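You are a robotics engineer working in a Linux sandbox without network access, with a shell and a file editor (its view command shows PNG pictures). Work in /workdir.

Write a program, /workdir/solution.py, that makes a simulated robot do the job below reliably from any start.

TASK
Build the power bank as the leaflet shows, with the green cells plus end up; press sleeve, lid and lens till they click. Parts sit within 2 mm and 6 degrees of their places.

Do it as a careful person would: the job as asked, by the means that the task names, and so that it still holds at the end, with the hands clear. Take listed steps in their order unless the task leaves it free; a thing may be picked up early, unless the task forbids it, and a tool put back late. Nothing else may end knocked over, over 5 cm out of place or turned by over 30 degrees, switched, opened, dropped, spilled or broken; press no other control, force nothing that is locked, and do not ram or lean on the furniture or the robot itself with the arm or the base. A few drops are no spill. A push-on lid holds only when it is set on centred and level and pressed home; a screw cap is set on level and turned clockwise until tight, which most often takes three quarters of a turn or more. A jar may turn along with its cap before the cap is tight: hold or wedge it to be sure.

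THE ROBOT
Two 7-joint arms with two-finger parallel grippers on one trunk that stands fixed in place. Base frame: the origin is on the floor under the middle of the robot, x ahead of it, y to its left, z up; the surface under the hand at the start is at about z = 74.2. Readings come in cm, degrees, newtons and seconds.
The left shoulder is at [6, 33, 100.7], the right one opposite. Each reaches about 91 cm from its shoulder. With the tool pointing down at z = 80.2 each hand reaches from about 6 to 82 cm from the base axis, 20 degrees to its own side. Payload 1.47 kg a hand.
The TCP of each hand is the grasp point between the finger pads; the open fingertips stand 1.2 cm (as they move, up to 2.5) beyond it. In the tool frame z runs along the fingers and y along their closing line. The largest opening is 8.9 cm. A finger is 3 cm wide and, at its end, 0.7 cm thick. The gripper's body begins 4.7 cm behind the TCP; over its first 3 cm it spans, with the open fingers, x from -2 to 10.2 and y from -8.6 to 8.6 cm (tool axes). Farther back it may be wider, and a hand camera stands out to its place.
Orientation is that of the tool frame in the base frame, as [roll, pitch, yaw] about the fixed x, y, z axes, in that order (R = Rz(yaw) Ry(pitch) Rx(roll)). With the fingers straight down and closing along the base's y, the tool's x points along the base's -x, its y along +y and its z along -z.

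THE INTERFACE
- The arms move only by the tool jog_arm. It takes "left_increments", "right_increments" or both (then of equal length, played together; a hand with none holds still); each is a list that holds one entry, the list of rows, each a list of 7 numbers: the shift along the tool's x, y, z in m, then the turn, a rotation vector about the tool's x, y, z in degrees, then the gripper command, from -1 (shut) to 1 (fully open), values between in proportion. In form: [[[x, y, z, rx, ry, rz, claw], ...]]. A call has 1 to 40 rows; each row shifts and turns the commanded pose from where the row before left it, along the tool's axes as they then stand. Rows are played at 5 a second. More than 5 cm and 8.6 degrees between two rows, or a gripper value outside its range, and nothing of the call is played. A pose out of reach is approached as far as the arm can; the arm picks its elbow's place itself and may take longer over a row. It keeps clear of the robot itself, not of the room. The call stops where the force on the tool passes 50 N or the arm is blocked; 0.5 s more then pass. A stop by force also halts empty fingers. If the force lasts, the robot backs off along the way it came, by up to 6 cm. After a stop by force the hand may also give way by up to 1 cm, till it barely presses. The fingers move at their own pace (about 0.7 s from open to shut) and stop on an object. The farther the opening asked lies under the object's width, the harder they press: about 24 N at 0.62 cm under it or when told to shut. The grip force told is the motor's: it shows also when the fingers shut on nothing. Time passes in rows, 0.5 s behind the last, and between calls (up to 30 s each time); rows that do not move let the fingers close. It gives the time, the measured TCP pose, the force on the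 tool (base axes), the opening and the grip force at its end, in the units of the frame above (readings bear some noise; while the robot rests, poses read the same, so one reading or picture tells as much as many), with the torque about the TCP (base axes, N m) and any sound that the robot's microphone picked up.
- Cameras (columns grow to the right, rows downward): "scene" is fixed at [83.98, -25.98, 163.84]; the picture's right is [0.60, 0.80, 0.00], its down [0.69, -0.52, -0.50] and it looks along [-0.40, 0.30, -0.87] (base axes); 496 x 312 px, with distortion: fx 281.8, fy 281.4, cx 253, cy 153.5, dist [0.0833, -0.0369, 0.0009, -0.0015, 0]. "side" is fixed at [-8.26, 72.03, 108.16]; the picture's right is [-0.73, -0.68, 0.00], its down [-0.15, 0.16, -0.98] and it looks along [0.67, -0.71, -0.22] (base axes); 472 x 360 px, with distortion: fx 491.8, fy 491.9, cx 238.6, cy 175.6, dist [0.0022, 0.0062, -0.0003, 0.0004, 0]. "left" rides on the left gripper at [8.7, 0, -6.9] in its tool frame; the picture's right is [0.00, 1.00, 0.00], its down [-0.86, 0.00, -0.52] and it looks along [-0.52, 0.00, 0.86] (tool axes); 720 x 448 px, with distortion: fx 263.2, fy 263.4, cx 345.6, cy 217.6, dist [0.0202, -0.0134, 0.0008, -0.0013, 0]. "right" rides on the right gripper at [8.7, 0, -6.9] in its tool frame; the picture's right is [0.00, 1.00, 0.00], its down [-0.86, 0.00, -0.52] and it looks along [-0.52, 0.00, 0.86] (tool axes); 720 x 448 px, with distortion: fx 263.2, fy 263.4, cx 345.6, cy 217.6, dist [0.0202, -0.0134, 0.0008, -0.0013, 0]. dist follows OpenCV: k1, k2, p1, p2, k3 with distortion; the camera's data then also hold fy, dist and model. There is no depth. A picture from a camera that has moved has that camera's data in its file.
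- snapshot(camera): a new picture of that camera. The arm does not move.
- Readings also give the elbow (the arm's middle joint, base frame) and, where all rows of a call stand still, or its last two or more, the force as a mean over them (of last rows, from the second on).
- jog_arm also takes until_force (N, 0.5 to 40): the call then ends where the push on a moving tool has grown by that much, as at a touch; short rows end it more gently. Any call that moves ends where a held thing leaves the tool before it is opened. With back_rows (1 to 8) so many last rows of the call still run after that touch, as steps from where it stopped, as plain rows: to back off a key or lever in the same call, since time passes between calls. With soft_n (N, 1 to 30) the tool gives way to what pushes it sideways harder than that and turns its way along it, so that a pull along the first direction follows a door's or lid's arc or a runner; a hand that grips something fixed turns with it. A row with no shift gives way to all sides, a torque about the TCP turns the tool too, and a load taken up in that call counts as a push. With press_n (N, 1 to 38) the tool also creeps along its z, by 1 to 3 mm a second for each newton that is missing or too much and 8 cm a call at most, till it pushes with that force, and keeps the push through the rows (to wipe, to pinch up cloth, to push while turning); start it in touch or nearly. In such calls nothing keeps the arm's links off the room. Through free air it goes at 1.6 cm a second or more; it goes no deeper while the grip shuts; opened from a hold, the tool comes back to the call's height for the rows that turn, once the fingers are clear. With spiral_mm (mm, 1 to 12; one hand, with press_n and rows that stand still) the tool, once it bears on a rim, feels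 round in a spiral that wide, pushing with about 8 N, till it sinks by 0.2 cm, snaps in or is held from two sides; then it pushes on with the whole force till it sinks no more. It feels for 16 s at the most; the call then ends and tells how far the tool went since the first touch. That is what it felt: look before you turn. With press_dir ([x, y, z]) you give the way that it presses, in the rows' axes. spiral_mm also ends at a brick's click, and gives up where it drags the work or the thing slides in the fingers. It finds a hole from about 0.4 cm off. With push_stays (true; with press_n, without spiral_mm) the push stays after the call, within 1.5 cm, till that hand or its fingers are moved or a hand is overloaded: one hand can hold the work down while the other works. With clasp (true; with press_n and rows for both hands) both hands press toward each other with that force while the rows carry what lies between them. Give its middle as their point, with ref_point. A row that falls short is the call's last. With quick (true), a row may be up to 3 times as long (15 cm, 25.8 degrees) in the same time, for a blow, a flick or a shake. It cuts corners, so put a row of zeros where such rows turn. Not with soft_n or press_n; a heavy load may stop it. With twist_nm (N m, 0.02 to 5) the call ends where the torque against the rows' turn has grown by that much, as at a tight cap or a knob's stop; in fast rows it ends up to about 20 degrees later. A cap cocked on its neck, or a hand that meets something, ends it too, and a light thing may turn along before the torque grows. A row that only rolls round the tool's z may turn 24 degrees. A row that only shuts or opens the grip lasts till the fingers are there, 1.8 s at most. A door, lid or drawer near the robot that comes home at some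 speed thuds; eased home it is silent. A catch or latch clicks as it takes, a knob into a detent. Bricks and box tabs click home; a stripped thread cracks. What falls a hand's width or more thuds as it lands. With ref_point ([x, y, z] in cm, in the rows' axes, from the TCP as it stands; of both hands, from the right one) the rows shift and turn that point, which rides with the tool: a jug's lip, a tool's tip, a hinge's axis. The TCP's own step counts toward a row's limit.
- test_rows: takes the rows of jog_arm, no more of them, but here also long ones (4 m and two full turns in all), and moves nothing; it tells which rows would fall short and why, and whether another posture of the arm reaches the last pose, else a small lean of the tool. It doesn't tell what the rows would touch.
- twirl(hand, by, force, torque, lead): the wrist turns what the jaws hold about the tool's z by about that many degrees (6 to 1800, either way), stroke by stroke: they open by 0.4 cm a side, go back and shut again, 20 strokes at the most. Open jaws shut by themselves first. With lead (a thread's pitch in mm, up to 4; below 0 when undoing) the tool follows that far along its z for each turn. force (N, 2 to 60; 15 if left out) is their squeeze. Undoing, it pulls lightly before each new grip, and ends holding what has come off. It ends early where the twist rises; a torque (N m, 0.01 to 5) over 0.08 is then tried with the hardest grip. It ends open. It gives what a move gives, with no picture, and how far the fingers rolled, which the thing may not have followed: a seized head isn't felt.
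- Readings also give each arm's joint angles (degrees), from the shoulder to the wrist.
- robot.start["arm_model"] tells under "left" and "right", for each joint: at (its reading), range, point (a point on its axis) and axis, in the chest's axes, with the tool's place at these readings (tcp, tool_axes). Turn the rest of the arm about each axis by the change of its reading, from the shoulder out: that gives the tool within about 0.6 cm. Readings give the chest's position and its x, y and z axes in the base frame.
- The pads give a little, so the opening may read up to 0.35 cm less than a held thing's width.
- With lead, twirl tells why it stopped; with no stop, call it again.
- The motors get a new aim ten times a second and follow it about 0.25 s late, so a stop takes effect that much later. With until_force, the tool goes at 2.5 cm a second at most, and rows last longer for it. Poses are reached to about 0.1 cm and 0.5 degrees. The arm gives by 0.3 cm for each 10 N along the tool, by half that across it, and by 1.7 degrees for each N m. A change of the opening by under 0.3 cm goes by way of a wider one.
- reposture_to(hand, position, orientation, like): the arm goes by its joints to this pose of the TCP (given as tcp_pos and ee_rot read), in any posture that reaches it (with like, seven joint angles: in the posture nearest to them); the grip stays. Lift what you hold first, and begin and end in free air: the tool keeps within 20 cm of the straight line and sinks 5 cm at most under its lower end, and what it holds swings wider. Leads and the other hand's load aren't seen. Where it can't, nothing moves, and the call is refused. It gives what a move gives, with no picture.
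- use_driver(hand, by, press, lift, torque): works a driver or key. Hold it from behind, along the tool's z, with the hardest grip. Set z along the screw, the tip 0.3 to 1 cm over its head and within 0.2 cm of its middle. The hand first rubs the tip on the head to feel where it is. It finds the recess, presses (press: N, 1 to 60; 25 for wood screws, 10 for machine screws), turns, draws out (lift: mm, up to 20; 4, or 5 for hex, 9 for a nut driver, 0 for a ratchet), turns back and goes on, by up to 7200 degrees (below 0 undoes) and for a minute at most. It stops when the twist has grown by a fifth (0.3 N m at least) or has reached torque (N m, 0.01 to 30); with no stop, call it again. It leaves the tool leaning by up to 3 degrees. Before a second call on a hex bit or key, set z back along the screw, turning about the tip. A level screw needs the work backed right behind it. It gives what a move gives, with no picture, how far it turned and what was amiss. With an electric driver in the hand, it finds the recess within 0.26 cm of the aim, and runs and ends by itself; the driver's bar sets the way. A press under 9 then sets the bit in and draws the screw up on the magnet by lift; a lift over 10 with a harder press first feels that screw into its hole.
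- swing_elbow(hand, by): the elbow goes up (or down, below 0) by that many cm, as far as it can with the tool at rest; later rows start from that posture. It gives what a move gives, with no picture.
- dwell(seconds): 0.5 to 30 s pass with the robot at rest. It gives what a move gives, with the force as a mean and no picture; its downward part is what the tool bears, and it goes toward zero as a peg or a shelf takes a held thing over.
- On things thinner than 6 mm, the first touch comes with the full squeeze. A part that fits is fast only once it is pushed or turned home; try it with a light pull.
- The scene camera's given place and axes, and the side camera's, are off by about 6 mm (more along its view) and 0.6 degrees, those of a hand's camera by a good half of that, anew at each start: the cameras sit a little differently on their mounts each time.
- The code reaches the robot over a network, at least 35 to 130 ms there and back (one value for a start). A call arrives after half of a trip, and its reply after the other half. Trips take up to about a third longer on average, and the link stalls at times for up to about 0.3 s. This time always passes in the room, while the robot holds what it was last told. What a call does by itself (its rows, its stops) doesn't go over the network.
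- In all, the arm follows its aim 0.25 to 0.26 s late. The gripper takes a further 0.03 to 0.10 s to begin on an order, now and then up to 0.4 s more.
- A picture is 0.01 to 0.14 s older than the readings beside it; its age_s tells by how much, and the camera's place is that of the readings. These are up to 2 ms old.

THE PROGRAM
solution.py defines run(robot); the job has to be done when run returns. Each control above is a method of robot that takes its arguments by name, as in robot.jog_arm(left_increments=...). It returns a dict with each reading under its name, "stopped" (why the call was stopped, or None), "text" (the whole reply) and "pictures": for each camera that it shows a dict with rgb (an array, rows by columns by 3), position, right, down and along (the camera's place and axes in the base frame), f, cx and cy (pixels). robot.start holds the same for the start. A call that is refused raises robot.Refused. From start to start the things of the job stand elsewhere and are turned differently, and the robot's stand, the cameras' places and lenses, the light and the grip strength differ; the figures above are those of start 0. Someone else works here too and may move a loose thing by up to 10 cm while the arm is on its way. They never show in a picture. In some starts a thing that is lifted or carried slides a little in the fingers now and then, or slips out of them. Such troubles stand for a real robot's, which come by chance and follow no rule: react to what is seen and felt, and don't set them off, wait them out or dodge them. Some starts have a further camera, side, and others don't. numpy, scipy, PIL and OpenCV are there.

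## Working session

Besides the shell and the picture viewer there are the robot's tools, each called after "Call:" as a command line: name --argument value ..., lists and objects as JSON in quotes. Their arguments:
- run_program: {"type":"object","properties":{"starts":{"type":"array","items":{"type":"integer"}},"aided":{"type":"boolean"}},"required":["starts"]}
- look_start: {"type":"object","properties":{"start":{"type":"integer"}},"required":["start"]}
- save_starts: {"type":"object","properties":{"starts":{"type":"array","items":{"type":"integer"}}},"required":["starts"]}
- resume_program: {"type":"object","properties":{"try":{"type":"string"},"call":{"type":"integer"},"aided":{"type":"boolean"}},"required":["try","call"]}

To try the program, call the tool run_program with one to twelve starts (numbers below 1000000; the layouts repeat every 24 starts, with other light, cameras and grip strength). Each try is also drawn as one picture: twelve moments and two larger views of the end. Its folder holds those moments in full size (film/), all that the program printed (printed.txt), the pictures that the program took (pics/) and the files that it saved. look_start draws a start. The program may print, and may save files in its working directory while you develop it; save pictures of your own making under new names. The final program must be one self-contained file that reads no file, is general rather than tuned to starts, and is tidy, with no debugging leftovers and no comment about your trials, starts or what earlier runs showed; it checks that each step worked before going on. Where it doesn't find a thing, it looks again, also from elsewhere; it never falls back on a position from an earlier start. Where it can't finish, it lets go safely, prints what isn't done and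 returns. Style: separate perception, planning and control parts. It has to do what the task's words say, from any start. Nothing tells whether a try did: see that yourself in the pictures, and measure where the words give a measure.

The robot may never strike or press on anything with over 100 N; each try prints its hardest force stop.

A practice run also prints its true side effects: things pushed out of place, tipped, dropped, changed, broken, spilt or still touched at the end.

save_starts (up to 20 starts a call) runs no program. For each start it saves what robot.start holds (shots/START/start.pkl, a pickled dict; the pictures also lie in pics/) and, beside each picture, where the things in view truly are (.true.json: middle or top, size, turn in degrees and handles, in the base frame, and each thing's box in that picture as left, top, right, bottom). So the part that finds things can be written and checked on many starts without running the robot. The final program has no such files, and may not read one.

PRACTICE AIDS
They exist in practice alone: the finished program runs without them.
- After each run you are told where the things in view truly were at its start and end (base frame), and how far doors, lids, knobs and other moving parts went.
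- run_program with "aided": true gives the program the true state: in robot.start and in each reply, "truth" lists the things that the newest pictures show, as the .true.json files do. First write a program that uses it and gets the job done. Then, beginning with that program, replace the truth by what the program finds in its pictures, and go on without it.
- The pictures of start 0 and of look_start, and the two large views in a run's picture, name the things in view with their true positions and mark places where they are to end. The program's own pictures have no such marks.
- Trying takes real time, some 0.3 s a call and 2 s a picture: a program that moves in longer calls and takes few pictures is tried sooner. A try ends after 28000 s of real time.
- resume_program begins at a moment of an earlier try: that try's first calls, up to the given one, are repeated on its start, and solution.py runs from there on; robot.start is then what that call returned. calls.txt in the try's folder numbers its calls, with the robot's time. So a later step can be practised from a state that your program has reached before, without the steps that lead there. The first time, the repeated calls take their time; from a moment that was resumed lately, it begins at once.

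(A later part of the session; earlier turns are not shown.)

```bash
cd /workdir && cat src/d_view.py src/e_fit.py
```

```text
# ======================================================================================
# Perception: pictures
# ======================================================================================


class View:
    """One picture of a hand's camera, with the lens and the place it was taken from."""

    def __init__(self, side, picture, tool, opening, mount=(0,) * 6):
        self.side, self.tool, self.opening = side, tool, opening
        self.rgb = np.ascontiguousarray(picture["rgb"])
        self.focal = np.array([picture["f"], picture.get("fy", picture["f"])], float)
        self.centre = np.array([picture["cx"], picture["cy"]], float)
        self.bend = [float(value) for value in picture.get("dist", [0] * 5)]
        self.told = shift(*picture["position"])
        self.told[:3, :3] = Rotation.from_matrix(
            np.transpose([picture["right"], picture["down"], picture["along"]])).as_matrix()
        self.gain, self.rates, self.blinds = None, None, []
        self.correct(mount)

    def correct(self, mount):
        """Applies the camera's true seat on its mount, and masks out the hand's own fingers."""
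        self.pose = self.told @ motion(mount)
        self.eye = self.pose[:3, 3]
        self.clear = np.zeros(self.rgb.shape[:2], np.uint8)
        self.clear[2:-2, 2:-2] = 1
        for piece in finger_pieces(self.opening) + [PALM]:
            hull = cv2.convexHull(np.int32(self.project(place(self.tool, piece))))
            cv2.fillConvexPoly(self.clear, hull, 0)
        self.clear = cv2.erode(self.clear, np.ones((5, 5), np.uint8))

    def project(self, points, precision=np.float64):
        back = inverse(self.pose).astype(precision)
        seen = back[:3, :3] @ points.reshape(-1, 3).T.astype(precision) + back[:3, 3:]
        x, y = flat = np.clip(seen[:2] / np.maximum(seen[2], 0.1), -3, 3)
        k1, k2, p1, p2, k3 = self.bend
        r = np.minimum(x * x + y * y, 3.0)
        flat = flat * (1 + r * (k1 + r * (k2 + r * k3)) + 2 * p2 * x + 2 * p1 * y)
        flat += np.array([[p2], [p1]], precision) * r
        flat = flat * self.focal.astype(precision)[:, None] + self.centre.astype(precision)[:, None]
        return flat.T.reshape(points.shape[:-1] + (2,))

    def directions(self, pixels):
        """The pixels' lines of sight in the camera's own frame."""
        matrix = np.diag([*self.focal, 1.0])
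        matrix[:2, 2] = self.centre
        flat = cv2.undistortPointsIter(np.reshape(pixels, (-1, 1, 2)).astype(float), matrix,
                                       np.array(self.bend), None, None, (3, 20, 1e-8))
        return unit(np.c_[flat.reshape(-1, 2), np.ones(len(flat))])

    def sees(self, pixels):
        return sample(self.clear, pixels, cv2.INTER_NEAREST) > 0

    def mat_colour(self):
        """The colour of the mat in this picture, and the share of the picture it fills."""
        pixels = np.float32(self.rgb[::4, ::4])[self.clear[::4, ::4] > 0] + 1
        red, green, blue = pixels.T
        mat = (green > 1.2 * red) & (green > 0.9 * blue) & (blue > 0.9 * red) & (green > 35)
        return (np.median(pixels[mat], 0) if mat.any() else PALETTE["mat"]), mat.mean()

    def develop(self, gain):
        """Evens out the camera's cast and rates each pixel, 0 to 100, for each of the colours."""
        self.gain = np.float32(gain)
        image = cv2.GaussianBlur(self.rgb * self.gain, (0, 0), 0.7) + 8
        red, blue = np.log(image[..., 0] / image[..., 1]), np.log(image[..., 2] / image[..., 1])
        light = np.log(image[..., 1] / 123)
        blown = ramp(self.rgb.min(-1).astype(np.float32), 200, 235)
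        plain = np.maximum(ramp(np.hypot(red + 0.07, blue + 0.07), 0.3, 0.17), blown)
        warm = ramp(red - blue, 0.14, 0.32) * ramp(red, -0.22, -0.06) * ramp(blue, -0.05, -0.18)
        reddish = ramp(red + 0.65 * blue, -0.15, -0.08)
        bluish = ramp(blue, -0.02, 0.14) * ramp(red, -0.08, -0.2) * (1 - blown)
        dark = plain * ramp(light, -0.05, -0.35)
        rates = {
            "mat": ramp(np.hypot((red + 0.44) / 1.6, blue + 0.23), 0.1, 0.06)
            * ramp(light, -0.9, -0.6) * ramp(light, 0.6, 0.45),
            "white": plain * ramp(light, -0.15, 0.15),
            "metal": plain * ramp(light, -0.6, -0.2),
            "grey": dark,
            "black": np.maximum(dark, ramp(light, -1.0, -1.5) * (1 - bluish)),
            "green": ramp(blue - 0.43 * red, -0.11, -0.2) * ramp(red, -0.14, -0.27),
            "pcb": ramp(blue, -0.22, -0.32) * ramp(red, -0.2, -0.35),
            "yellow": warm * (1 - reddish),
            "orange": warm * reddish,
            "blue": bluish}
        self.rates = np.stack([np.uint8(100 * rates[colour]) for colour in COLOURS], -1)

    def lookup(self, points):
        """Row and column of the points' pixels; those outside land on the masked border."""
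        pixels = np.rint(self.project(points, np.float32)).astype(np.int32)
        rows, columns = self.clear.shape
        return np.clip(pixels[..., 1], 0, rows - 1), np.clip(pixels[..., 0], 0, columns - 1)

    def without(self, things):
        """This view with some things masked out."""
        view = copy.copy(self)
        view.clear = self.clear.copy()
        for thing in things:
            if (place(inverse(self.pose), thing.hull)[:, 2] > 1).all():
                hull = cv2.convexHull(np.int32(self.project(thing.hull)))
                cv2.fillConvexPoly(view.clear, hull, 0)
                cv2.polylines(view.clear, [hull], True, 0, 5)
        return view

    def shaded(self):
        """This view, allowing that whatever lies deep between the fingers may look dark."""
        side, view = self.opening / 2, copy.copy(self)
        gap = block((-PAD, PAD, -side, side, fingertip(self.opening) - 0.6),
                    (-PAD, PAD, -side, side, -1), 1)
        zone = np.zeros_like(self.clear)
        cv2.fillConvexPoly(zone, cv2.convexHull(np.int32(self.project(place(self.tool, gap)))), 1)
        rates, view.rates = self.rates[zone > 0], self.rates.copy()
        white, metal, black = (COLOURS.index(colour) for colour in ("white", "metal", "black"))
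        rates[:, white] = rates[:, metal]
        view.rates[zone > 0, 1:] = np.maximum(rates[:, 1:], rates[:, [black]])
        return view

    def behind(self, things):
        """This view, knowing of things that may hide others."""
        view = copy.copy(self)
        view.blinds = self.blinds + [copy.copy(thing) for thing in things]
        return view

    def shows(self, points):
        """Which of the points are not hidden by the boxes round those things."""
        shown = np.ones(len(points), bool)
        for thing in self.blinds:
            back = inverse(thing.pose @ shift(*thing.shape.middle))
            start = place(back, points)
            way = place(back, self.eye) - start + 1e-9
            walls = np.sign(way) * (np.r_[thing.shape.half, thing.shape.height / 2] + 0.05)
            enter, leave = ((-walls - start) / way).max(1), ((walls - start) / way).min(1)
            graze = 0.25 / np.linalg.norm(way, axis=1)
            shown &= np.maximum(enter, 0) + graze > np.minimum(leave, 1)
        return shown


def sample(image, pixels, how=cv2.INTER_LINEAR):
    """The image's values at any array of pixel positions; zero outside of it."""
    count = pixels.size // 2
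    flat = np.zeros((-(-max(count, 1) // 1024) * 1024, 2), np.float32)
    flat[:count] = pixels.reshape(-1, 2)
    values = cv2.remap(image, flat.reshape(-1, 1024, 2), None, how)
    return values.reshape(len(flat), -1)[:count].reshape(pixels.shape[:-1] + image.shape[2:])


def landmarks(view, plane, half, cell):
    """SIFT points of the picture as laid flat on a plane: places, directions, descriptors."""
    steps = np.arange(-half, half, cell)
    points = place(plane, grid(steps, steps, [0.0])[:, :, 0])
    pixels = view.project(points)
    steep = np.abs(unit(view.eye - points) @ plane[:3, 2]) > 0.5
    mask = cv2.erode(np.uint8(view.sees(pixels) & steep), np.ones((11, 11), np.uint8))
    flat = sample(cv2.cvtColor(view.rgb, cv2.COLOR_RGB2GRAY), pixels, cv2.INTER_CUBIC)
    sift = cv2.SIFT_create(contrastThreshold=0.012, enable_precise_upscale=True)
    found = {key.pt: key for key in sift.detect(flat, mask) if key.size > 2.5}
    keys = sorted(found.values(), key=lambda key: -key.response)[:900]
    for key in keys:
        key.angle = 0
    keys, descriptors = sift.compute(flat, keys)
    if len(keys) < 2:
        return np.zeros((2, 3)), np.zeros((2, 3)), np.zeros((2, 128), np.float32)
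    places = place(plane, [(key.pt[1] * cell - half, key.pt[0] * cell - half, 0) for key in keys])
    return places, view.directions(view.project(places)), np.float32(unit(descriptors))


def pair_landmarks(marks, reach):
    """Landmarks seen in two views: both views' numbers and both directions."""
    pairs = [np.zeros((0, 8))]
    for (i, a), (j, b) in itertools.combinations(enumerate(marks), 2):
        gap = (a[0] ** 2).sum(1)[:, None] + (b[0] ** 2).sum(1) - 2 * a[0] @ b[0].T
        likeness = np.where(gap < reach ** 2, a[2] @ b[2].T, 0)
        rows, best = np.arange(len(likeness)), likeness.argmax(1)
        mutual = likeness.argmax(0)[best] == rows
        first = likeness[rows, best]
        likeness[rows, best] = 0
        good = mutual & (first > 0.86) & (1 - first < 0.55 * (1 - likeness.max(1)))
        pairs.append(np.c_[np.tile([i, j], (good.sum(), 1)), a[1][good], b[1][best[good]]])
    pairs = np.vstack(pairs)
    return pairs[:, 0].astype(int), pairs[:, 1].astype(int), pairs[:, 2:5], pairs[:, 5:]


def intersect(first, second, from_first, from_second):
    """Where pairs of sight lines meet: the points, the miss in radians, the sine between."""
    a = np.einsum("nij,nj->ni", first[:, :3, :3], from_first)
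    b = np.einsum("nij,nj->ni", second[:, :3, :3], from_second)
    base, across = second[:, :3, 3] - first[:, :3, 3], np.cross(a, b)
    sine = np.maximum(np.linalg.norm(across, axis=1), 1e-6)
    across /= sine[:, None]
    along_a = (np.cross(base, b) * across).sum(1) / sine
    along_b = (np.cross(base, a) * across).sum(1) / sine
    points = first[:, :3, 3] + (a * along_a[:, None] + base + b * along_b[:, None]) / 2
    return points, (base * across).sum(1) / (np.hypot(along_a, along_b) + 1e-6), sine


def balance(views):
    """Finds each camera's gains, from the mat's colour, and develops the views with them."""
    gains = {}
    for side in {view.side for view in views}:
        own = [view for view in views if view.side == side]
        colours = sorted((view.mat_colour() for view in own), key=lambda found: -found[1])
        gains[side] = PALETTE["mat"] / np.median([colour for colour, _ in colours[:7]], 0)
        for view in own:
            view.develop(gains[side])
    return gains


def calibrate(views):
    """Finds how each camera sits on its hand, by making the views of the table agree.

    Each view may also differ a little from its reading. The views are corrected in place.
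    """
    marks = []
    for view in views:
        ahead = unit(view.pose[:3, 2] - Z)
        middle = view.eye + ahead * (GROUND - view.eye[2]) / ahead[2]
        marks.append(landmarks(view, shift(*middle), 28, 0.085))
    i, j, from_i, from_j = pair_landmarks(marks, 3.5)
    told = np.array([view.told for view in views])
    sides = sorted({view.side for view in views})
    shares = np.c_[[[view.side == side for side in sides] for view in views], np.eye(len(views))]
    spread = np.r_[np.tile([0.3, 0.3, 0.5, 0.4, 0.4, 0.4], len(sides)),
                   np.tile([0.04, 0.04, 0.04, 0.1, 0.1, 0.1], len(views))]
    unknown = np.zeros((shares.shape[1], 6))

    def errors(first, second):
        points, miss, sine = intersect(first, second, from_i, from_j)
        return np.c_[miss / 0.001, (points[:, 2] - GROUND) * sine / 0.06], points, sine

    for scale in (16, 16, 8, 8, 4, 4, 2, 2, 1.5, 1.5, 1.5):
        poses = told @ motion(shares @ unknown)
        error, points, sine = errors(poses[i], poses[j])
        sound = (np.abs(points[:, 2] - GROUND - 3) < 5) & (sine > 0.15)
        weight = sound[:, None] / (1 + (error / scale) ** 2) ** 2
        on_mat = np.zeros(len(i), bool)
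        for k, view in enumerate(views):
            around = points[i == k, None] + 0.6 * np.array([X, Y, -X, -Y])
            on_mat[i == k] = view.rates[view.lookup(around)][..., 0].min(-1) > 50
        weight[:, 1] *= weight[:, 0] * on_mat
        jacobian = np.zeros((len(i), 2, len(unknown), 6))
        for axis, nudge in enumerate(motion(np.eye(6) * 1e-3)):
            for number, moved in ((i, errors(poses[i] @ nudge, poses[j])),
                                  (j, errors(poses[i], poses[j] @ nudge))):
                jacobian[..., axis] += (moved[0] - error)[..., None] * shares[number, None] / 1e-3
        jacobian = jacobian.reshape(2 * len(i), -1)
        weighted = jacobian.T * weight.ravel() * 0.3
        unknown -= np.linalg.solve(weighted @ jacobian + np.diag(spread ** -2),
                                   weighted @ error.ravel() + unknown.ravel() / spread ** 2
                                   ).reshape(-1, 6)
    for view, mount in zip(views, shares @ unknown):
        view.correct(mount)
    return dict(zip(sides, unknown))


# ======================================================================================
# Perception: poses
# ======================================================================================

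FREE = (0.4, 0.4, 0.4, 8, 8, 8)
LEVEL = (0.4, 0.4, 0.03, 0.4, 0.4, 8)
SEATED = (0.15, 0.15, 0.1, 1.5, 1.5, 2)
WORKSPACE = np.array([(28, -50, GROUND), (90, 56, GROUND + 10.4)])


def nudged(pose, steps, pivot):
    """The pose moved by small steps along and about the axes of a pivot."""
    return pivot @ motion(steps) @ (inverse(pivot) @ pose)


def best_views(shape, pose, views, count):
    """The nearest views that show most of the part."""
    points = place(pose, shape.cloud[::len(shape.cloud) // 40])
    worth = [view.clear[view.lookup(points)].mean() ** 2
             / np.linalg.norm(view.eye - points.mean(0)) ** 2 for view in views]
    return [views[k] for k in np.argsort(worth)[::-1][:count] if worth[k] > 5e-5]


class Palette:
    """The colours that some views should show of a shape near some pose."""

    def __init__(self, shape, pose, views):
        self.shape, self.samples, self.most = shape, [], 1e-9
        for view in views:
            sight = place(inverse(pose), view.eye) - shape.middle
            points, colours = shape.template(sight)
            weight = 1 / (np.linalg.norm(sight) ** 2 * len(points))
            shown = view.shows(place(pose, points))
            self.samples.append((view, points[shown], colours[shown], weight))
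            self.most += weight * len(points)

    def tally(self, poses):
        """For each pose and colour, and last for the part's outside: the hits and the tries."""
        hits, tries = np.zeros((2, len(poses), len(COLOURS) + 1))
        for view, points, colours, weight in self.samples:
            rows, columns = view.lookup(place(poses, points))
            rates = view.rates[rows, columns, np.where(colours < 0, self.shape.colour, colours)]
            clear, groups = view.clear[rows, columns], weight * np.eye(len(COLOURS) + 1)[colours]
            hits += (clear * np.where(colours < 0, 100 - rates, rates) / 100) @ groups
            tries += clear @ groups
        return hits, tries

    def likeness(self, poses):
        """How well the views bear out each of the poses, from -1 to 1."""
        hits, tries = self.tally(poses)
        return (2 * hits - tries).sum(1) / (tries.sum(1) + 0.03 * self.most)

    def verdict(self, pose):
        """A stricter figure, from 0 to 1, in which each of the colours has to be there."""
        hits, tries = (row[0] for row in self.tally(pose[None]))
        powers = np.sqrt(tries) / (np.sqrt(tries).sum() + 1e-9)
        shown = tries.sum() / self.most
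        return np.prod((0.02 + hits / (tries + 1e-9)) ** powers) * ramp(shown, 0.05, 0.25)


def match_colours(shape, pose, views, spread, pivot=None, rounds=8):
    """Draws poses round the given one, ever closer round those whose colours match best."""
    pivot = shift(*place(pose, shape.middle)) if pivot is None else pivot
    random, palette = np.random.default_rng(0), Palette(shape, pose, views)
    mean, scatter = np.zeros(6), np.diag(np.square(spread, dtype=float))
    for _ in range(rounds):
        steps = np.r_[[mean], random.multivariate_normal(mean, scatter, 110, method="cholesky")]
        score = palette.likeness(nudged(pose, steps, pivot))
        elite = steps[np.argsort(0.004 * ((steps / spread) ** 2).sum(1) - score)[:16]]
        scatter = 0.7 * (elite - mean).T @ (elite - mean) / len(elite) + 0.2 * scatter
        mean = elite.mean(0)
    return nudged(pose, mean, pivot)


class Outline:
    """The edges that one view should show of a shape near some pose."""

    def __init__(self, shape, pose, view):
        edges = shape.edges(place(inverse(pose), view.eye))
        shown = view.shows(place(pose, edges[0] + 0.1 * edges[2]))
        self.points, self.tangents, self.outward, faces, self.prisms, self.folds = (
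            column[shown] for column in edges)
        own, around, bare = (np.array(column)[self.prisms] for column in zip(*[
            (PALETTE[p.colour], PALETTE[p.on], p.on == "mat") for p in shape.prisms]))
        within, beyond = (own * (0.55 + 0.45 * np.maximum(normals @ pose[2, :3], 0))[:, None]
                          for normals in (faces, self.outward))
        self.inner, self.outer = within, np.where(self.folds[:, None], beyond, around)
        self.bare, self.view, self.image = bare & ~self.folds, view, np.float32(view.rgb)

    def contrast(self, beyond, colours):
        """How the colour should change inward across each edge, given what lies beyond it.

        A change of hue counts for more than one of brightness, which a shadow also makes.
        """
        other = self.bare & (sample(self.view.rates[..., 0], beyond) < 30) & \
            (np.linalg.norm(colours - self.inner, axis=1) > 40)
        outer = np.where(other[:, None], colours, self.outer)
        change, brighter = self.inner - outer, unit(outer)
        return unit(change - 0.8 * brighter * (change * brighter).sum(1, keepdims=True))

    def measure(self, pose, reach):
        """The edges' normals in the picture, how far off they lie, weights, and what is clear."""
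        pixels, ahead, outside = (self.view.project(place(pose, self.points + 0.02 * way))
                                  for way in (0, self.tangents, self.outward))
        along = (ahead - pixels) / 0.02
        normals = unit(along[:, ::-1] * [1, -1])
        normals *= np.sign(((outside - pixels) * normals).sum(1))[:, None]
        steps = np.arange(-reach - 1.5, reach + 1.6, 0.5)
        lines = pixels[:, None] + steps[:, None] * normals[:, None]
        profile = sample(self.image, lines + np.multiply.outer([-1, 0, 1], unit(along)[:, None]))
        profile = profile.mean(0) * self.view.gain
        profile = np.einsum("nsc,nc->ns", profile, self.contrast(lines[:, -1], profile[:, -1]))
        slope = ndimage.gaussian_filter1d(-profile, 1.4, axis=1, order=1, mode="nearest") * 2
        before, here, after = slope[:, 1:-3], slope[:, 2:-2], slope[:, 3:-1]
        peaks = np.where((here > before) & (here >= after), here, 0)
        peak = (np.sqrt(np.maximum(peaks, 0)) * np.exp(-(steps[2:-2] / reach) ** 2)).argmax(1)
        a, b, c = (values[np.arange(len(peak)), peak] for values in (before, peaks, after))
        offsets = steps[2:-2][peak] + np.clip((c - a) / np.maximum(2 * b - a - c, 1e-6), -1, 1) / 4
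        clear = self.view.sees(lines[:, [1, len(steps) // 2, -2]]).all(1)
        clear = clear * np.where(self.folds, 0.4, 1)
        length = np.minimum(np.linalg.norm(along, axis=1) / 12, 1)
        return normals, offsets, ramp(b, 1.5, 10) * clear * length, clear


def match_edges(shape, pose, views, spread, pivot=None, expected=None):
    """Moves the pose till its edges lie on those of the pictures.

    `spread` tells how far it may stray from the expected pose. Also returns the share of
    the edges in view that were found.
    """
    expected = pose if expected is None else expected
    pivot = shift(*place(expected, shape.middle)) if pivot is None else pivot
    step = step_of(inverse(pivot) @ pose @ inverse(expected) @ pivot)
    stiffness, found = np.asarray(spread, float) ** -2, 0.0
    outlines = [Outline(shape, pose, view) for view in views]
    for reach, scale in ((4, 2.5), (3, 1.5), (2.5, 1.0), (2, 0.7), (2, 0.7)):
        poses = nudged(expected, step + np.r_[[np.zeros(6)], np.eye(6) * 0.01], pivot)
        normal, pull, hits, shown = np.diag(stiffness), -stiffness * step, 0, 1e-9
        for outline in outlines:
            normals, offsets, weight, clear = outline.measure(poses[0], reach)
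            pixels = outline.view.project(place(poses, outline.points))
            jacobian = ((pixels[1:] - pixels[0]) * normals).sum(-1) / 0.01
            hits += (clear * (weight > 0) * (np.abs(offsets) < 1.2)).sum()
            shown += clear.sum()
            weight = weight / (1 + (offsets / scale) ** 2) ** 1.5 * 0.6
            normal += (jacobian * weight) @ jacobian.T
            pull += jacobian @ (weight * offsets)
        step, found = step + np.linalg.solve(normal, pull), hits / shown
    return nudged(expected, step, pivot), found


class Volume:
    """For each small cell over the table, the per cent of the views that show each colour there."""

    CELL, RIM = 1 / 3, 36

    def __init__(self, views):
        self.axes = [np.arange(low, high, self.CELL) for low, high in zip(*WORKSPACE)]
        self.ground = grid(*self.axes[:2], [0.0])[:, :, 0]
        rows, columns, layers = (len(axis) for axis in self.axes)
        self.count = np.zeros((rows, columns, layers), np.uint8)
        self.share = np.zeros((len(COLOURS), layers, rows + 2 * self.RIM, columns + 2 * self.RIM),
                              np.uint8)
        flat = self.ground.reshape(-1, 3)
        reaches = [np.flatnonzero(np.linalg.norm(flat - view.eye * [1, 1, 0], axis=1) < 32)
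                   for view in views]
        for layer, level in enumerate(self.axes[2]):
            sums = np.zeros((len(flat), len(COLOURS)), np.uint16)
            count = np.zeros(len(flat), np.uint8)
            for view, near in zip(views, reaches):
                pixels = view.lookup(flat[near] + level * Z)
                sums[near] += view.rates[pixels] * view.clear[pixels][:, None]
                count[near] += view.clear[pixels]
            self.count[..., layer] = count.reshape(rows, columns)
            self.share[:, layer, self.RIM:-self.RIM, self.RIM:-self.RIM] = \
                (sums.T // np.maximum(count, 2)).reshape(-1, rows, columns)

    def votes(self, colour):
        return np.moveaxis(self.share[COLOURS.index(colour), :, self.RIM:-self.RIM,
                                      self.RIM:-self.RIM], 0, -1)

    def mat(self):
        """The low and the high corner of the mat."""
        seen = self.votes("mat")[..., 0] > 60
        spans = [axis[seen.sum(1 - k) > 20] for k, axis in enumerate(self.axes[:2])]
        return np.transpose([(span.min(), span.max()) for span in spans])

    def mean(self, colour, points):
        """For each place on the table, the colour's mean share at points that lie so round it."""
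        rim, (layers, rows, columns) = self.RIM, self.share.shape[1:]
        total = np.zeros(self.count.shape[:2], np.uint16)
        for x, y, z in np.rint((points - Z * GROUND) / self.CELL).astype(int):
            total += self.share[colour, min(max(z, 0), layers - 1),
                                rim + x:rows - rim + x, rim + y:columns - rim + y]
        return total * np.float32(0.01 / len(points))

    def candidates(self, shape, number):
        """The poses at which the shape matches the colours best: so many for each of its rests."""
        found = []
        for attitude, lift in shape.rests:
            rest = shape.resting(attitude, lift)
            groups, halo = shape.probes(rest)
            powers = np.sqrt([len(points) for points in groups.values()])
            plumb = abs(rest[2, 2]) > 0.99
            period = 1 if plumb and shape.round else 180 if plumb and shape.twofold else 360
            poses = [turn(Z, yaw) @ rest for yaw in range(0, period, 10)]
            scores = np.array([
                np.prod([(self.mean(colour, place(pose, points)) + 0.05) ** power
                         for (colour, points), power in zip(groups.items(), powers / powers.sum())],
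                        axis=0) * (1 - 0.8 * self.mean(shape.colour, place(pose, halo)))
                for pose in poses])
            peaks = np.argwhere((scores == ndimage.maximum_filter(scores, 7, mode="wrap"))
                                & (scores > 0.2))
            found += [shift(self.axes[0][x], self.axes[1][y]) @ poses[k]
                      for k, x, y in peaks[np.argsort(-scores[tuple(peaks.T)])[:number]]]
        return found
```

```bash
cd /workdir && cat src/f_find.py src/g_scene.py
```

```text
@dataclass(eq=False)
class Thing:
    """A part at its pose, how well the pictures bore that out, and those still true to it."""
    shape: Shape
    pose: np.ndarray
    quality: float = 0.0
    views: list = field(default_factory=list)

    @property
    def middle(self):
        return place(self.pose, self.shape.middle)

    @property
    def cloud(self):
        return place(self.pose, self.shape.cloud)

    @property
    def hull(self):
        return place(self.pose, self.shape.hull)


def settled(shape, pose):
    """The pose set square, and onto the mat if it nearly lies on it; None if it leans."""
    up, face = pose[2, :3], shape.face_up(pose)
    if face @ up < np.cos(np.radians(7)):
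        return None
    square = pose.copy()
    square[:3, :3] = pose[:3, :3] @ Rotation.align_vectors(up, face)[0].as_matrix()
    square = shift(*(place(pose, shape.middle) - place(square, shape.middle))) @ square
    lift = place(square, shape.hull)[:, 2].min() - GROUND
    ground = 0 if lift > -0.12 else BARE_TABLE - GROUND
    return shift(z=ground - lift) @ square if lift < 0.25 else square


def judge(shape, pose, views, edges):
    """One figure for how well both the colours and the edges bear out a pose."""
    return np.sqrt(Palette(shape, pose, views).verdict(pose) * edges)


def fit(shape, pose, views):
    """The thing as it best matches the views, from a pose that is a few mm off."""
    pose, edges = match_edges(shape, match_colours(shape, pose, views, FREE), views, FREE)
    square = settled(shape, pose)
    if square is not None:
        square, square_edges = match_edges(shape, square, views, LEVEL)
        if square_edges > edges - 0.04:
            pose, edges = square, square_edges
    return Thing(shape, pose, judge(shape, pose, views, edges), views)


def remeasure(thing, views):
    """The thing as fresh views show it. Unless it has slid, its earlier views still count."""
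    seen = follow(thing, views)
    if seen.quality < 0.6:
        farther = follow(thing, views, np.multiply(LEVEL, (3, 3, 1, 1, 1, 2)))
        seen = max(seen, follow(farther, views), key=lambda found: found.quality)
    plain = abs(thing.hull[:, 2].min() - GROUND) < 0.08 and \
        thing.shape.face_up(thing.pose) @ thing.pose[2, :3] > np.cos(np.radians(1))
    if not plain and thing.views and np.linalg.norm(seen.middle - thing.middle) < 0.5:
        seen = fit(thing.shape, thing.pose, views + thing.views[:4])
    return replace(seen, pose=untwisted(seen.pose, thing.pose)) if thing.shape.round else seen


def follow(thing, views, spread=LEVEL):
    """The thing as new views show it, if it has at most slid a little."""
    pose = match_colours(thing.shape, thing.pose, views, spread)
    pose, edges = match_edges(thing.shape, pose, views, spread, expected=thing.pose)
    return Thing(thing.shape, slid(thing, pose), judge(thing.shape, pose, views, edges), views)


def slid(thing, pose):
    """The thing's own pose, shifted and turned on the level till its top agrees with another."""
    top, change = np.r_[thing.middle[:2], thing.hull[:, 2].max()], pose @ inverse(thing.pose)
    return standing(*place(change, top)[:2], 0, yaw_of(change)) @ shift(*-top[:2]) @ thing.pose


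def refuted(thing, view, shown=0.3, matching=0.25):
    """Whether a view shows so much of a thing's place, and next to none of its colours there."""
    palette = Palette(thing.shape, thing.pose, [view])
    hits, tries = (row[0] for row in palette.tally(thing.pose[None]))
    return tries.sum() > shown * palette.most and hits[1:-1].sum() < matching * tries[1:-1].sum()


def search(shape, volume, views, count, hints=(), taken=()):
    """Up to so many things of one shape, the best first. `hints` are poses worth a look."""
    rough = []
    for pose in [*hints, *volume.candidates(shape, 30 // len(shape.rests) + 2 * count)]:
        near = best_views(shape, pose, views, 5)
        if len(near) > 1:
            pose = match_colours(shape, pose, near, np.multiply(FREE, 1.5), rounds=3)
            rough.append(Thing(shape, pose, Palette(shape, pose, near).verdict(pose)))
    found, tries = [], 7 + 3 * count
    for guess in sorted(rough, key=lambda thing: -thing.quality):
        sure = [thing for thing in found if thing.quality > 0.75]
        if tries and len(sure) < count and not overlap(guess, [*sure, *taken]):
            found.append(fit(shape, guess.pose, best_views(shape, guess.pose, views, 6)))
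            tries -= 1
    kept = []
    for thing in sorted(found, key=lambda thing: -thing.quality):
        if thing.quality > 0.5 and not overlap(thing, [*kept, *taken]):
            kept.append(thing)
    return kept[:count]


def overlap(thing, others):
    """Whether a thing would share its room with any of some others."""
    for other in others:
        shape = other.shape
        core = np.r_[shape.half, shape.height / 2] * (0.8 if shape.round else 1)
        inside = np.abs(place(inverse(other.pose), thing.cloud) - shape.middle) < core
        if inside.all(1).mean() > 0.06 or np.linalg.norm(thing.middle - other.middle) < 1.2:
            return True
    return False


def mark_shown(shape, pose, views):
    """Over 0 as far as the views show the white triangle on the front, under 0 as they don't."""
    patch = np.array([(0, 0, 0), (0.15, 0, 0), (-0.15, 0, 0), (0, 0, 0.15), (0, 0, -0.15)])
    points = place(pose, shape.mark + np.vstack([patch, patch + 1.7 * X, patch - 1.7 * X]))
    total = 0.0
    for view in views:
        sight = view.eye - points[0]
        pixels, facing = view.project(points), unit(sight) @ -pose[:3, 1]
        if facing > 0.2 and view.sees(pixels).all() and view.shows(points).all():
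            red = sample(view.rgb, pixels)[:, 0].reshape(3, -1).mean(1) * view.gain[0] + 10
            total += np.clip(np.log(red[0] / red[1:].max()) - 0.35, -0.35, 0.35) * \
                facing * 900 / (sight @ sight)
    return total


def face_front(thing, views):
    """Turns the pose round if the mark is on its back. Returns how sure that is."""
    turned = thing.pose @ turn(Z, 180)
    lead = mark_shown(thing.shape, thing.pose, views) - mark_shown(thing.shape, turned, views)
    if lead < 0:
        thing.pose = turned
    return abs(lead)


def print_lead(pose, views):
    """Over 0 if the cell's print runs up to the pose's top end, where its plus sign belongs."""
    angles, levels = np.radians(np.arange(0, 360, 6)), np.arange(0.45, 6.1, 0.1)
    outward = np.c_[np.cos(angles), np.sin(angles), 0 * angles]
    points = place(pose, 0.9 * outward[:, None] + np.outer(levels, Z))
    sums, weights = np.zeros((3, len(angles))), np.full(len(angles), 0.05)
    for view in views:
        pixels, sight = view.project(points), view.eye - place(pose, CELL.middle)
        light = np.log(sample(view.rgb, pixels)[..., 1] + 8.0)
        low, mid, high = light[:, :7].mean(1), light[:, 10:-10].mean(1), light[:, -7:].mean(1)
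        steps = np.array([low - high, low - mid, high - mid])
        steps -= (np.roll(steps, 4, 1) + np.roll(steps, -4, 1)) / 2
        clear = view.sees(pixels) & view.shows(points.reshape(-1, 3)).reshape(light.shape)
        facing = ndimage.minimum_filter1d(
            ramp(outward @ (unit(sight) @ pose[:3, :3]), 0.05, 0.8) * clear.all(1), 9, mode="wrap")
        weight = facing ** 2 * (25 / np.linalg.norm(sight)) ** 4
        sums, weights = sums + weight * steps, weights + weight
    across, from_low, from_high = ndimage.uniform_filter1d(sums / weights, 3, mode="wrap")
    return np.minimum(across, from_low).max() - np.minimum(-across, from_high).max()


def plus_up(cell, views):
    """Turns the pose over if the cell's plus end is its bottom. Returns how sure that is."""
    lead = print_lead(cell.pose, views)
    if lead < (-0.05 if cell.pose[2, 2] > 0.95 else 0):
        cell.pose = cell.pose @ END_FOR_END
    return abs(lead)


def minus_shows(cell, views):
    """Whether near views show a cell's top end as even all over, without the plus end's button."""
    steps = np.linspace(-0.44, 0.44, 23)
    points = grid(steps, steps, [CELL.height]).reshape(-1, 3)
    points, spans = place(cell.pose, points[np.hypot(points[:, 0], points[:, 1]) < 0.45]), []
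    for view in views:
        pixels = view.project(points)
        if view.sees(pixels).all() and unit(view.eye - points[0]) @ cell.pose[:3, 2] > 0.55:
            grey = cv2.GaussianBlur(np.float32(view.rgb).mean(2), (0, 0), 0.6)
            spans.append(np.ptp(np.percentile(np.log(sample(grey, pixels) + 8), [1, 99])))
    return len(spans) > 1 and np.mean(spans) < 0.135


def seen_in_hand(shape, expected, view, carried):
    """Where a held part lies in the tool frame, and how well the view bears that out.

    Just gripped, it is at a known depth; once carried, it may have slid towards the fingertips.
    It is not taken to have swung between the pads unless that fits the view clearly better.
    """
    start, views, fits = view.tool @ expected, [view.shaded()], []
    pads = view.tool @ shift(z=fingertip(view.opening) - 0.6)
    steady = (0.02, 0.04, 0.4, 0.2, 0.3, 0.2) if carried else (0.2, 0.05, 0.02, 0.2, 0.4, 0.2)
    for spread, doubt in ((steady, 0), (np.maximum(steady, (0.2, 0, 0, 0, 8, 0)), 0.15)):
        for pose in (start, match_colours(shape, start, views, spread, pads)):
            pose, edges = match_edges(shape, pose, views, spread, pads, start)
            fits.append((judge(shape, pose, views, edges) - doubt, inverse(view.tool) @ pose))
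    return max(fits, key=lambda found: found[0])[::-1]


class Scene:
    """What lies where: the loose parts, the bank as far as it is built, and all the rest."""

    def __init__(self):
        self.loose, self.built, self.racks, self.doubtful = [], {}, [], []
        self.mat, self.leaflet, self.pack, self.clutter = None, None, None, np.zeros((0, 3))

    @property
    def things(self):
        return [*self.racks, *self.built.values(), *self.loose]

    @property
    def foot(self):
        return self.built[STEPS[0]]

    def missing(self):
        """The shapes of which fewer are known than the bank needs."""
        known = [thing.shape for thing in self.things]
        needed = [step.shape for step in STEPS]
        return {shape for shape in needed if known.count(shape) < needed.count(shape)}

    def rack_places(self):
        """The poses in which a cell can stand in the rack."""
        return [rack.pose @ shift(x, y, 0.5) for rack in self.racks for x, y in RACK_HOLES]

    def seat(self, step):
        """Where a step's part belongs, as told by the part that it rests on."""
        guide = self.guide(step)
        origin = STEPS[1].seat[2] * Z if guide.shape is CELL_PACK else next(
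            done.seat for done, thing in self.built.items() if thing is guide)
        return guide.pose @ shift(*np.subtract(step.seat, origin))

    def guide(self, step):
        if step.shape is CAP:
            return self.pack
        shape = {CELL: FOOT, BOARD: CAP, SLEEVE: CAP, LID: SLEEVE, LENS: LID}[step.shape]
        return next(thing for thing in self.built.values() if thing.shape is shape)

    def sits(self, step, thing, rise=0.0):
        """Whether a part lies in a step's place, or at most so much too high in it."""
        seat = self.seat(step)
        x, y, z = place(inverse(seat), thing.middle) - step.shape.middle
        askew = angle_between(fitting(step.shape, seat, thing.pose), thing.pose)
        return thing.shape is step.shape and np.hypot(x, y) < 0.35 and abs(z) < 0.2 + rise and \
            askew < 6 and tilt_of(thing.pose) < (5 if step.shape.round or rise else 1.8)

    def in_place(self, step):
        """A loose part that already lies in a step's place, pressed home or not; or None."""
        rise = 0.3 if step.catches else 0.0
        return next((thing for thing in self.loose if self.sits(step, thing, rise)), None)

    def add(self, step, thing):
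        """Counts a part as built in. One that fits either way round is taken to face the front."""
        if self.built:
            thing.pose = fitting(step.shape, thing.pose, self.foot.pose)
        self.loose = [other for other in self.loose if other is not thing]
        self.built[step] = thing
        self.pack = Thing(CELL_PACK, self.foot.pose @ shift(z=STEPS[1].seat[2]))

    def move_bank(self, change):
        for thing in [*self.built.values(), self.pack]:
            thing.pose = change @ thing.pose

    def screened(self, thing, views):
        """The views, knowing of what can hide a thing; not of what only holds or encloses it."""
        blinds = [other for other in self.things if other is not thing]
        if thing.shape is not CELL and thing not in self.loose:
            order = [step.shape for step in STEPS]
            rank = order.index(CELL if thing.shape is CELL_PACK else thing.shape)
            blinds = [other for other in blinds if other not in self.built.values()
                      or order.index(other.shape) > rank
                      or (other.shape, thing.shape) in ((FOOT, CELL_PACK), (CAP, SLEEVE))]
        return [view.behind(blinds) for view in views]

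    def lying_on(self, thing):
        """The loose part, if any, that lies on this one."""
        for other in self.loose:
            over = place(inverse(thing.pose), other.cloud)
            if other is not thing and other.hull[:, 2].min() > thing.hull[:, 2].min() - 0.3 and \
                    (np.abs(over[:, :2]) < thing.shape.half).all(1).mean() > 0.08 and \
                    thing.pose[2, 2] > 0.9 and other.middle[2] > thing.middle[2] + 0.2:
                return other
        return None

    def gone(self, view, near, held=None):
        """A loose part near a point that the view should show and does not, if there is one."""
        for thing in self.loose:
            if thing is not held and np.linalg.norm(thing.middle - near) < 18 and \
                    refuted(thing, self.screened(thing, [view])[0], 0.7, 0.06):
                return thing
        return None

    def read(self, views):
        """Finds everything anew."""
        self.find_parts(views)
        self.find_clutter(views)

    def find_parts(self, views):
        volume = Volume(views)
        if self.mat is None:
            self.mat = volume.mat()
            self.leaflet = find_leaflet(views, self.mat[1, 0])
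        earlier, self.loose, self.doubtful = self.things, [], []
        self.racks = [follow(Thing(RACK, standing(*rack.pose[:2, 3], GROUND, yaw_of(rack.pose))),
                             rack.views) for rack in search(RACK, volume, views, 1)]
        if self.built:
            self.find_bank(volume, views)
        for shape in (BOARD, FOOT, SLEEVE, CAP, LID, LENS, CELL):
            steps = [step for step in STEPS if step.shape is shape and step not in self.built]
            hints = [thing.pose for thing in earlier if thing.shape is shape]
            if shape is CELL:
                hints += self.rack_places()
            if self.built:
                hints += [self.foot.pose @ shift(*step.seat) for step in steps]
            behind = [view.behind(self.things) for view in views]
            taken = [thing for thing in self.built.values() if thing.shape is shape]
            taken += self.racks * (shape is not CELL)
            for thing in search(shape, volume, behind, len(steps), hints, taken) if steps else []:
                if not orient(thing, behind) or thing.quality < 0.68 or tilt_of(thing.pose) > 3:
                    self.doubtful.append(thing)
                self.loose.append(thing)

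    def find_bank(self, volume, views):
        """Follows the bank to where it now stands; the next part may already be lying on it.

        A bank that does not show is given up only if the foot shows by itself.
        """
        steps = sorted(self.built, key=STEPS.index)
        coming = [step for step in STEPS if step not in steps][:1]
        shapes = [assembly(steps)] + [assembly([*steps, step]) for step in coming if not step.drop]
        found = [bank for shape in shapes
                 for bank in search(shape, volume, views, 1, [self.foot.pose])]
        if not found:
            if any(foot.quality > 0.68 for foot in search(FOOT, volume, views, 1)):
                self.built = {}
            return
        bank = max(found, key=lambda thing: thing.quality)
        bank.pose = either_way(bank.pose, self.foot.pose)
        if angle_between(bank.pose, self.foot.pose) > 30:
            face_front(bank, views)
        self.move_bank(bank.pose @ inverse(self.foot.pose))
        if bank.shape is shapes[0]:
            self.strike_off(steps[1:], views)

    def strike_off(self, steps, views):
        """Of the parts of these steps, counts those as not built in that have come out again."""
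        for step in reversed(steps):
            thing = self.built[step]
            near = best_views(thing.shape, thing.pose, self.screened(thing, views), 6)
            if follow(thing, near, SEATED).quality < 0.4:
                del self.built[step]
            elif step.shape is not CELL:
                break

    def find_clutter(self, views):
        """Points in the things that are no parts: where neither mat nor table shows.

        What lies about is taken to be no higher than it is wide.
        """
        volume = Volume([view.without(self.things) for view in views])
        mat, white = volume.votes("mat"), volume.votes("white")
        ground = volume.ground[:, :, None, :2]
        inside = np.minimum(ground - self.mat[0], self.mat[1] - ground)
        solid = (mat < 15) & (mat + white < 30)
        solid[..., :5] |= (inside.min(-1) > 0.7) & (mat[..., :1] < 10) & (volume.count[..., :1] > 1)
        solid &= (volume.count > 1) & (inside[..., 0] > -2)
        solid &= np.cumsum(~solid, axis=2, dtype=np.uint8) < 4
        solid = ndimage.binary_opening(solid, np.ones((2, 2, 1), bool))
        across = ndimage.maximum_filter(ndimage.distance_transform_edt(solid[..., 4]), 13)
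        solid &= volume.axes[2] < GROUND + np.maximum(1.8 * volume.CELL * across, 1.5)[..., None]
        self.clutter = WORKSPACE[0] + np.argwhere(solid) * volume.CELL
        for pose in self.rack_places():
            if rusty(pose, views):
                self.clutter = np.vstack([self.clutter, place(pose, CELL.skin)])


def assembly(steps):
    """The shape of the bank with the parts of these steps."""
    steps = sorted(steps, key=lambda step: step.shape is not SLEEVE)
    return Shape("bank", [prism.moved(*step.seat) for step in steps for prism in step.shape.prisms],
                 np.add(steps[0].seat, steps[0].shape.mark))


def either_way(pose, like):
    """A pose, or the same turned by a half about its z, whichever is nearer to another."""
    return pose @ turn(Z, 180) if pose[:3, 0] @ like[:3, 0] < 0 else pose


def fitting(shape, seat, pose):
    """Of the poses in which a part may lie in its seat, the one nearest to a given pose."""
    if shape.round:
        return untwisted(seat, pose)
    return either_way(seat, pose) if shape is CAP else seat


def rusty(pose, views):
    """Whether the brown ring on a rusty cell's top shows where a cell at this pose would end."""
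    ring = place(pose, CELL.height * Z + 0.55 * np.array([X, Y, -X, -Y]))
    brown = [COLOURS.index("yellow"), COLOURS.index("orange")]
    rates = [view.rates[view.lookup(ring)][:, brown].sum(1)
             for view in best_views(CELL, pose, views, 6)]
    return not rates or np.mean(rates) > 8


def find_leaflet(views, beyond):
    """The middle of the leaflet's lower edge: the darkest line of its length behind the mat."""
    xs, ys = beyond + np.arange(-4, 14, 0.1), np.arange(-45, 45, 0.5)
    points = grid(xs, ys, [BARE_TABLE])[:, :, 0]
    total, weights = np.zeros((2, len(xs), len(ys)))
    for view in views:
        pixels = view.project(points)
        light = np.log(sample(view.rgb, pixels)[..., 1] + 8.0)
        dark = np.minimum(np.roll(light, 6, 0), np.roll(light, -6, 0)) - light
        weight = ndimage.minimum_filter1d(view.sees(pixels), 13, 0) * \
            (30 / np.linalg.norm(points - view.eye, axis=-1)) ** 4
        total, weights = total + weight * np.clip(dark, -0.05, 0.15), weights + weight
    dark = np.float32(total / (weights + 0.02))
    dark[xs < beyond + 0.9] = 0.03
    found = []
    for yaw in np.arange(-10, 10.1, 0.5):
        slant = -ys * np.tan(np.radians(yaw))
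        pixels = np.indices(dark.shape)[::-1].transpose(1, 2, 0) + np.outer(slant / 0.1, [0, 1])
        score = ndimage.uniform_filter1d(sample(dark, pixels), int(LEAFLET_WIDTH / 0.5), 1)
        i, j = np.unravel_index(score.argmax(), score.shape)
        found.append((score[i, j], xs[i] + slant[j] - 0.4, ys[j], BARE_TABLE, yaw))
    return standing(*max(found)[1:])


def orient(thing, views):
    """Tells a part's front from its back, or a cell's plus end. False if that is in doubt."""
    if thing.shape is CELL:
        return plus_up(thing, views) > 0.06 or thing.pose[2, 2] > 0.95
    return thing.shape.mark is None or face_front(thing, views) > 0.1
```

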